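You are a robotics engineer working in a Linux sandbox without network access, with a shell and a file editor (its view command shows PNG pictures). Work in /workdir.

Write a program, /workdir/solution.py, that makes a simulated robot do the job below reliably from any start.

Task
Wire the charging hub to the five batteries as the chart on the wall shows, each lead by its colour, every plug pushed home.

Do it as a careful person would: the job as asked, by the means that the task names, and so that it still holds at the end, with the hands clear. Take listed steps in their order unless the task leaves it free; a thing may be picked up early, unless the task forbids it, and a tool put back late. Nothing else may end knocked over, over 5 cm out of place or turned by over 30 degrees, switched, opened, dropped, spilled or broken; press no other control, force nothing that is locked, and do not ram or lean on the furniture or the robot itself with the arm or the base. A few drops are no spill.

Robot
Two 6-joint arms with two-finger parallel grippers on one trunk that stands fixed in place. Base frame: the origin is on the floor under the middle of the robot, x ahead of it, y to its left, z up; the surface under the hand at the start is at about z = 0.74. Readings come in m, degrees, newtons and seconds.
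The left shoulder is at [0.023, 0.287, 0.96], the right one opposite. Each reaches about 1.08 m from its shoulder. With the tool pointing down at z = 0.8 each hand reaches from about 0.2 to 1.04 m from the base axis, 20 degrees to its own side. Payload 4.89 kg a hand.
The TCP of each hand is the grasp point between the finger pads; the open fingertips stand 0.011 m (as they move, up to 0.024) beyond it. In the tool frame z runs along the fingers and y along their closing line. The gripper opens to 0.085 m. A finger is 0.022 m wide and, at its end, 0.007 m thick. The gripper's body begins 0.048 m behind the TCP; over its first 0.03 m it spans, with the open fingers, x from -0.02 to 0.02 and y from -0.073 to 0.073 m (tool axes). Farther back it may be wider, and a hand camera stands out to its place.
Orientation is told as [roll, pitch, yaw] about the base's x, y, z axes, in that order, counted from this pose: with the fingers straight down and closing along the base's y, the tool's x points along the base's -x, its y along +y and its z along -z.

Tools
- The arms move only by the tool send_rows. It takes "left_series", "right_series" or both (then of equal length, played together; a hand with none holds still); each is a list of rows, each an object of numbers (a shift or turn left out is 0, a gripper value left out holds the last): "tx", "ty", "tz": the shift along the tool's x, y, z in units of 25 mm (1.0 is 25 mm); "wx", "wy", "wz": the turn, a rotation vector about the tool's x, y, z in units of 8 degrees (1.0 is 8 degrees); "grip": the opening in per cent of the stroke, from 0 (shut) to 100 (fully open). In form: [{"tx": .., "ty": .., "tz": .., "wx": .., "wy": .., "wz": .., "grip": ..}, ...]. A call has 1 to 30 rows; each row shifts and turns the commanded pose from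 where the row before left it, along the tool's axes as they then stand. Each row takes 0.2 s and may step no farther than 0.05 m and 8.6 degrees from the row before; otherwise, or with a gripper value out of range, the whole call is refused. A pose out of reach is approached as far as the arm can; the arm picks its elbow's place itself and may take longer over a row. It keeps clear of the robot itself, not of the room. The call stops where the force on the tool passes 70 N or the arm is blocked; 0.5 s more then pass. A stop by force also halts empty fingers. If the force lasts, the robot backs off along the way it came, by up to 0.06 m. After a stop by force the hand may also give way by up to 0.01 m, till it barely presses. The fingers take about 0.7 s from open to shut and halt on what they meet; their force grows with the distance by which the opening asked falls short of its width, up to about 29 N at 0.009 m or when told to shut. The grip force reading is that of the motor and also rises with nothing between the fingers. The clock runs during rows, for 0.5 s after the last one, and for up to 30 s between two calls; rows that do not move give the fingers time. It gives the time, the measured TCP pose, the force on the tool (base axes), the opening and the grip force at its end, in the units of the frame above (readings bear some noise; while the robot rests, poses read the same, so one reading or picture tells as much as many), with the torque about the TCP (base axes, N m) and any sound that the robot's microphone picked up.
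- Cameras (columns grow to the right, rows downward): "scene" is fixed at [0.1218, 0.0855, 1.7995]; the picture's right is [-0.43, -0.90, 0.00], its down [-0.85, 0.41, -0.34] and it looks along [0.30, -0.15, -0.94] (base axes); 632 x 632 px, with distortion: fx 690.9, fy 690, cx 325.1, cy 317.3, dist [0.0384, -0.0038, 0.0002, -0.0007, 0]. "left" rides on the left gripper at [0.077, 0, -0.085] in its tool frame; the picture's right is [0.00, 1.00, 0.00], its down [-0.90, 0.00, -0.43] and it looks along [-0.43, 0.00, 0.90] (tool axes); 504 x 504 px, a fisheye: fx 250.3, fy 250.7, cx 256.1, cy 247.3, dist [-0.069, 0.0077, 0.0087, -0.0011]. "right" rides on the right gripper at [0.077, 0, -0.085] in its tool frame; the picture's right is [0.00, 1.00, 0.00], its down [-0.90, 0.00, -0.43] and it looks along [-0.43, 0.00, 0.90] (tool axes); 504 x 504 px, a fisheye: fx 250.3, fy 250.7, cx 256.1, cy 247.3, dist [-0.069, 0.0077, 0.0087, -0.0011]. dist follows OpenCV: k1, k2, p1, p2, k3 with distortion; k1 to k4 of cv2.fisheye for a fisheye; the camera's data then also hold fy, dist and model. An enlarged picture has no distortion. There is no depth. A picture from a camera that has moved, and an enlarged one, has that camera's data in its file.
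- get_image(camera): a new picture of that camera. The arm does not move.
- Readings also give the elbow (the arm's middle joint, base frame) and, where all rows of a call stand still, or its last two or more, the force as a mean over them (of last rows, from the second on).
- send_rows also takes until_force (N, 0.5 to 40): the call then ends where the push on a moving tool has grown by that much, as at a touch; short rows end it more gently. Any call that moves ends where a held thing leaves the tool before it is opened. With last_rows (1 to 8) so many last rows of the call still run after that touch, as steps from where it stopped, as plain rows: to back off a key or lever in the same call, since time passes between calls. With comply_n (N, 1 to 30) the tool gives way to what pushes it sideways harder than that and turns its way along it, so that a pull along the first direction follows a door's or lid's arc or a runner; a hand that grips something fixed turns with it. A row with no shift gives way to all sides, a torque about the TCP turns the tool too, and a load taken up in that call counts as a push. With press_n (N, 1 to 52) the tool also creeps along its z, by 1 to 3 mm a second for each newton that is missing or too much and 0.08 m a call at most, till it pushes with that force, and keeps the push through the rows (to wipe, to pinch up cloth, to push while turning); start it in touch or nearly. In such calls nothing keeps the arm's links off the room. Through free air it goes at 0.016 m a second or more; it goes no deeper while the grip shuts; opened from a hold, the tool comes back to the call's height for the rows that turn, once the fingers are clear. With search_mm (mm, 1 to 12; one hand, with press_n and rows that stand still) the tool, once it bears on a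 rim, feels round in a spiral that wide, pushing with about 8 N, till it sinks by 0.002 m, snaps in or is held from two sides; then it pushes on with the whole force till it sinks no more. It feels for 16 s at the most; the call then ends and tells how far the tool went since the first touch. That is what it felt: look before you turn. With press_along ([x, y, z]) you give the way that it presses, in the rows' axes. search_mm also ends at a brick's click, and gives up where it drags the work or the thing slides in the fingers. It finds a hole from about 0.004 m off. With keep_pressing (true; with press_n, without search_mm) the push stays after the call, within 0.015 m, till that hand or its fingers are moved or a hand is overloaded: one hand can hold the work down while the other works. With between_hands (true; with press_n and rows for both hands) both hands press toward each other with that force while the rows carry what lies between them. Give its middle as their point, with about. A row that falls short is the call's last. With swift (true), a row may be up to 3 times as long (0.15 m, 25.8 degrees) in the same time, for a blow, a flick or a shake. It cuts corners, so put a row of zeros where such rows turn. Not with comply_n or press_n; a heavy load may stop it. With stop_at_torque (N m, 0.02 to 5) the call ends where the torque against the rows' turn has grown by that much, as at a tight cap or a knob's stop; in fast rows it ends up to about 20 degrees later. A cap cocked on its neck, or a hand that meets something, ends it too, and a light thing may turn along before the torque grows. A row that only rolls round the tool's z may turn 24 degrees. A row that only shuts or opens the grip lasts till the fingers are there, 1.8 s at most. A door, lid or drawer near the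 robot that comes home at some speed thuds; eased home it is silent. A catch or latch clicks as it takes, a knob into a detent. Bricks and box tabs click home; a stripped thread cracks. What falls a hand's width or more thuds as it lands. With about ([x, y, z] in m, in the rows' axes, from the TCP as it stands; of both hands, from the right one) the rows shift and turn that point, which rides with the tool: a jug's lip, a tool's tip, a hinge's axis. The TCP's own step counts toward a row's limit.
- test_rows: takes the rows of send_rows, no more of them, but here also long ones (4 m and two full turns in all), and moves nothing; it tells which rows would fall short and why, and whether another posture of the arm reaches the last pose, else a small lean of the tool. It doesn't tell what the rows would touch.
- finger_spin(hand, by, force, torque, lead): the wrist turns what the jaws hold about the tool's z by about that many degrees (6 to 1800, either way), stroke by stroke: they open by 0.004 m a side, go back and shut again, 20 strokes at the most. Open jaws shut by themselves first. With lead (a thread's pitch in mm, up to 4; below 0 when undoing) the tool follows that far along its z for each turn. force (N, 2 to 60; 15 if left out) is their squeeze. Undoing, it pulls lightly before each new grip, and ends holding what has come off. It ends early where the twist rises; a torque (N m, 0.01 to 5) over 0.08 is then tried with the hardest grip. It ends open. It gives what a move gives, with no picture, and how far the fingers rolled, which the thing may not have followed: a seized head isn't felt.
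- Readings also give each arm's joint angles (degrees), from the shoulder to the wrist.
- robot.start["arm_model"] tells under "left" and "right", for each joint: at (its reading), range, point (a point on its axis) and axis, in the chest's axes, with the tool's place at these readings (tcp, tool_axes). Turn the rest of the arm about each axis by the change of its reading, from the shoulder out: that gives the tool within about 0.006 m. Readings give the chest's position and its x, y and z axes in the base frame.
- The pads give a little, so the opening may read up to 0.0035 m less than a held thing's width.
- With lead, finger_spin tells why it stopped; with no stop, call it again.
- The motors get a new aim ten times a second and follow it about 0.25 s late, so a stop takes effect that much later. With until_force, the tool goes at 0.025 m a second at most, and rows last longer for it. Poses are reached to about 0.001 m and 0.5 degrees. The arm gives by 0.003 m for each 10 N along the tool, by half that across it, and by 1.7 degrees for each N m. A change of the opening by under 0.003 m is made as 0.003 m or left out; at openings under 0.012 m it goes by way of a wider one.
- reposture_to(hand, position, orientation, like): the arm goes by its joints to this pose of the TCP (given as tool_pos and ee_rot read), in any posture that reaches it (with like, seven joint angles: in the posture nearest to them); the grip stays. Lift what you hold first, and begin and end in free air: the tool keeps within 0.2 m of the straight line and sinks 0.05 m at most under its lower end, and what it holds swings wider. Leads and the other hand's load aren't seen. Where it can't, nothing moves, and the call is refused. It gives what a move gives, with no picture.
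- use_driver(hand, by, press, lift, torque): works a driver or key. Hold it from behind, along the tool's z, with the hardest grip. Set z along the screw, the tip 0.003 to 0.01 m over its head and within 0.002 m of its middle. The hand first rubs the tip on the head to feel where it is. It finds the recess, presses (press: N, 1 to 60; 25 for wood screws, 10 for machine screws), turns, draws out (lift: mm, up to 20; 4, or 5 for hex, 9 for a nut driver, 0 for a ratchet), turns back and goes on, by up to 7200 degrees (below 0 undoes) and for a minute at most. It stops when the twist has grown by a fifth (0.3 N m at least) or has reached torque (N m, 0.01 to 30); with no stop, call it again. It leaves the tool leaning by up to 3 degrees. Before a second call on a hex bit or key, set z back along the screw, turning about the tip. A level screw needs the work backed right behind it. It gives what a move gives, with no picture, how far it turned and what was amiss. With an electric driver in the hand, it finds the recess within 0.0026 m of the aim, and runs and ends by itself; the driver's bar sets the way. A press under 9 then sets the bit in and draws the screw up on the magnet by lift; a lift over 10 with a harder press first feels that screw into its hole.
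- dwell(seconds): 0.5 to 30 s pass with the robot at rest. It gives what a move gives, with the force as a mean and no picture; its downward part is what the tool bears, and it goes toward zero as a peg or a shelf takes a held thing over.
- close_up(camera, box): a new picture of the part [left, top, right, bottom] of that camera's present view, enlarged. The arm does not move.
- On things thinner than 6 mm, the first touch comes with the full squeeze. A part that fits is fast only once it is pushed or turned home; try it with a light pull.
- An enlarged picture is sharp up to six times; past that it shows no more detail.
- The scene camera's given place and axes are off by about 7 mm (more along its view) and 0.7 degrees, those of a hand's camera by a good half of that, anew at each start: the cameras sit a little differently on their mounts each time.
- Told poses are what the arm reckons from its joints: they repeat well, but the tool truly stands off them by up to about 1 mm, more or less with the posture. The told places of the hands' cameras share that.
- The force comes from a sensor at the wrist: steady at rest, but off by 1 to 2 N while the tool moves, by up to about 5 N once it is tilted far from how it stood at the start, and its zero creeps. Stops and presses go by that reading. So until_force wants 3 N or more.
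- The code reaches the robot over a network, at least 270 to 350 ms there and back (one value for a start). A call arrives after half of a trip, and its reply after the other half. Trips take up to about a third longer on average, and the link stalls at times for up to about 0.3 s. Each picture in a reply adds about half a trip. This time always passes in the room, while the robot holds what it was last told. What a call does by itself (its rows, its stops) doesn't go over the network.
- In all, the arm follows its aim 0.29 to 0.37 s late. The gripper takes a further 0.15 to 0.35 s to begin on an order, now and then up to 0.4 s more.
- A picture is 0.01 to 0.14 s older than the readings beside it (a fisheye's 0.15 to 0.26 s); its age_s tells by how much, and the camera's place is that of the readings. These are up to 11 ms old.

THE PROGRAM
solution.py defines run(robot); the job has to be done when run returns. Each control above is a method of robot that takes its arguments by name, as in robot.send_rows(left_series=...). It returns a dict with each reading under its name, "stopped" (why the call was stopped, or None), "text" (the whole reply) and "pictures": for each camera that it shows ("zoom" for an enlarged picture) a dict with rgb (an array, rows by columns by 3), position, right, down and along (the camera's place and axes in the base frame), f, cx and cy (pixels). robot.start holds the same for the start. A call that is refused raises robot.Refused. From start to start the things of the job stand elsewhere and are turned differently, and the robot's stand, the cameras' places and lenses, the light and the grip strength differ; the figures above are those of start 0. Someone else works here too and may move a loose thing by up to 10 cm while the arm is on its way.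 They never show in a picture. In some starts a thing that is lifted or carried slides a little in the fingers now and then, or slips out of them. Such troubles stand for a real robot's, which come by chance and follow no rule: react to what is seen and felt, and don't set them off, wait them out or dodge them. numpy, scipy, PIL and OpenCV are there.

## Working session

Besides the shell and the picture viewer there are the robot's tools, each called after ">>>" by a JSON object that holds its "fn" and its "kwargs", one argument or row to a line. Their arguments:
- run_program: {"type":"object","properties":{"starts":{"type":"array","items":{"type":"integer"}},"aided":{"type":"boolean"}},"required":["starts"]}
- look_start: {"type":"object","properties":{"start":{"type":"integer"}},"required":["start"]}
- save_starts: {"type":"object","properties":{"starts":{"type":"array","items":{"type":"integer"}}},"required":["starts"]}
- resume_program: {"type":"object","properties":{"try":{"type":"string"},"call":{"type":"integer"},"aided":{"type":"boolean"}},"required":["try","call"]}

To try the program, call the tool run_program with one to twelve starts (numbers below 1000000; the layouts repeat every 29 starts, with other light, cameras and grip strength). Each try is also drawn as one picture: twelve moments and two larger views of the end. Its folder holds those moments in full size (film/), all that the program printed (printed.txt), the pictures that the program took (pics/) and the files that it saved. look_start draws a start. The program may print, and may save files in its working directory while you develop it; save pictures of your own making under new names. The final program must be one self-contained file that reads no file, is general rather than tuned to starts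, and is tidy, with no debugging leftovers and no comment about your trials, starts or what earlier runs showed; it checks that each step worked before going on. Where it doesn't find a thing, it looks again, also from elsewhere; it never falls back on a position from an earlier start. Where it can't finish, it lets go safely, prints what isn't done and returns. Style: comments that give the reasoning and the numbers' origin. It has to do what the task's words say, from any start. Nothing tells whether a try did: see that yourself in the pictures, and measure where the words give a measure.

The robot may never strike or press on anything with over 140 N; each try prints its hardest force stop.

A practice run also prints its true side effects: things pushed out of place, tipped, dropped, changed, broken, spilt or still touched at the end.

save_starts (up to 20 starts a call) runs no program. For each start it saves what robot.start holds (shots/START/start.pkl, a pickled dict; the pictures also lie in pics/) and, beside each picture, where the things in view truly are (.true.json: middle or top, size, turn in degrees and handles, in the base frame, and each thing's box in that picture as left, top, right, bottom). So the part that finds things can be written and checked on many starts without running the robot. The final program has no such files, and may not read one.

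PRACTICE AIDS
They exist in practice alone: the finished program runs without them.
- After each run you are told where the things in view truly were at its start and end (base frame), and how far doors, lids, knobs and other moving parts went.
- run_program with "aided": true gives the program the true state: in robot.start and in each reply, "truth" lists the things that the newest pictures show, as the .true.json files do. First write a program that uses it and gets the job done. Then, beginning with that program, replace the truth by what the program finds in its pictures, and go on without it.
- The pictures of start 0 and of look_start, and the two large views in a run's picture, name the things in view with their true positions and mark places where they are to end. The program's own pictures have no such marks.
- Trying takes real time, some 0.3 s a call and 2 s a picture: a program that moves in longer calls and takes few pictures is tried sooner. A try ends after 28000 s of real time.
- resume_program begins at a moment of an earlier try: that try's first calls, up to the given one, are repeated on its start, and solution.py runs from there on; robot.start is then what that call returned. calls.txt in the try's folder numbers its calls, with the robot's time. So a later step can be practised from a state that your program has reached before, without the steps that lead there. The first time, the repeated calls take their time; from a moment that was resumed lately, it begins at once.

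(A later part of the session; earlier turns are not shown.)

View /workdir/dev/tmp_b.png

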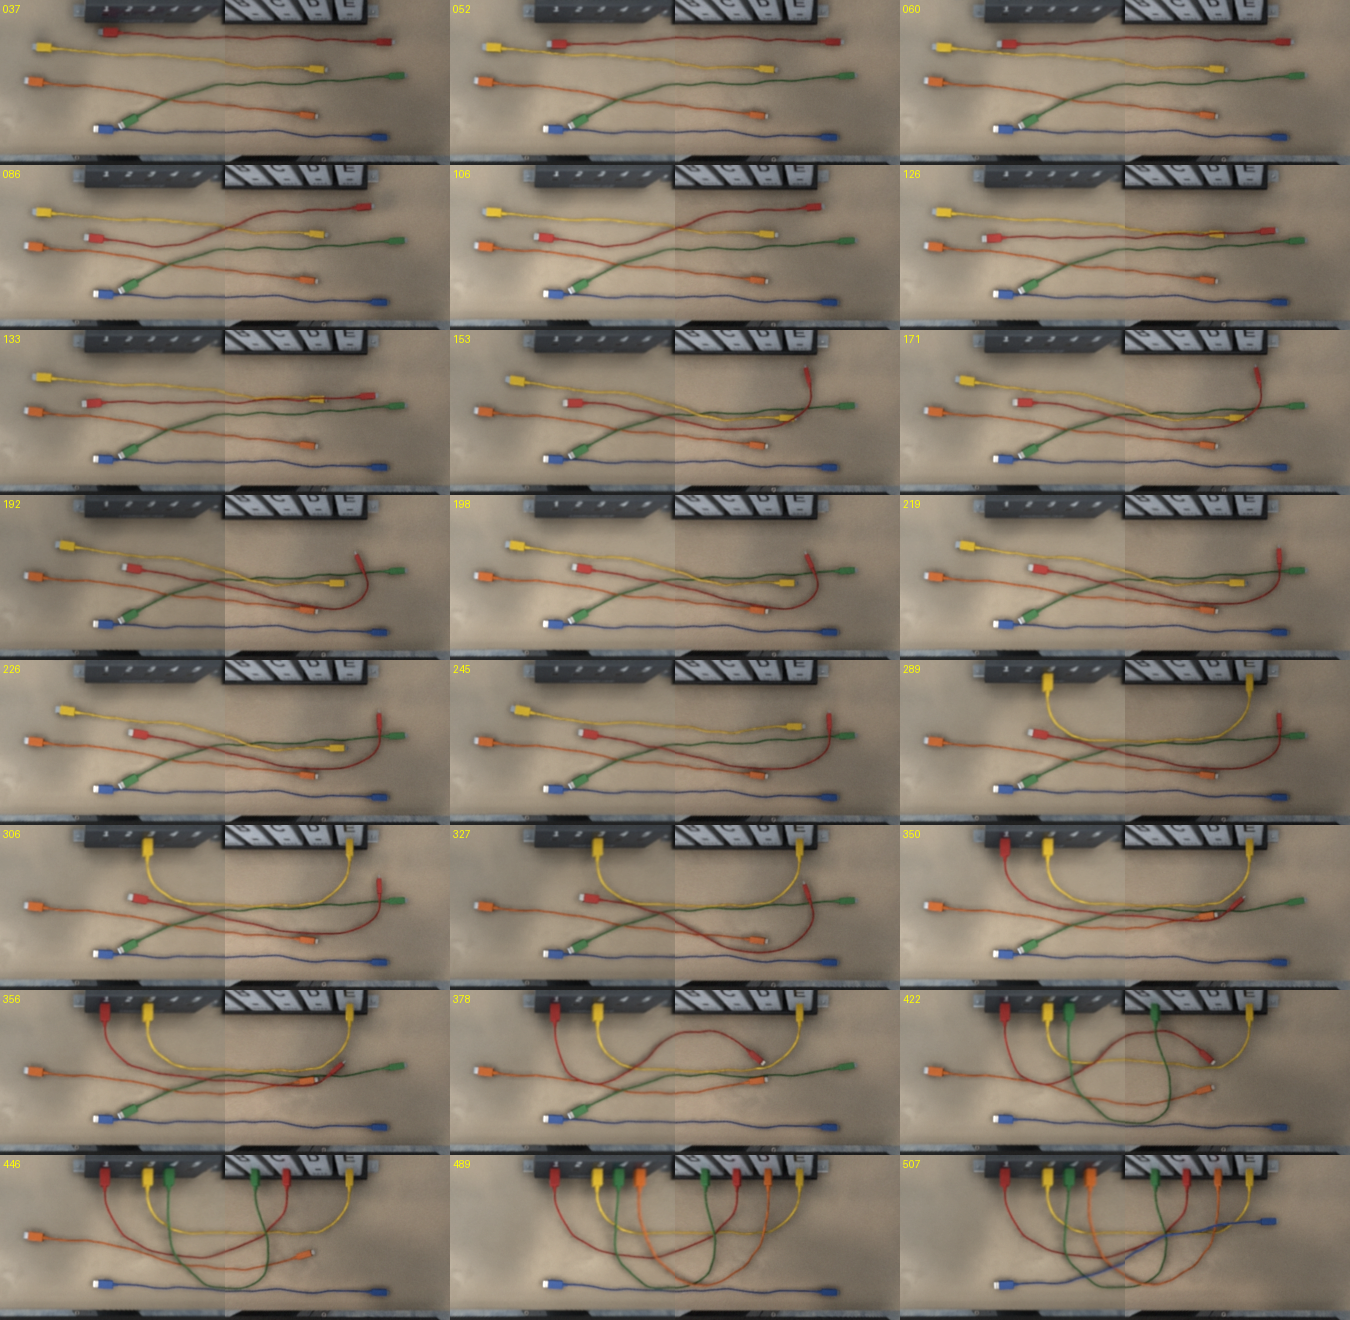

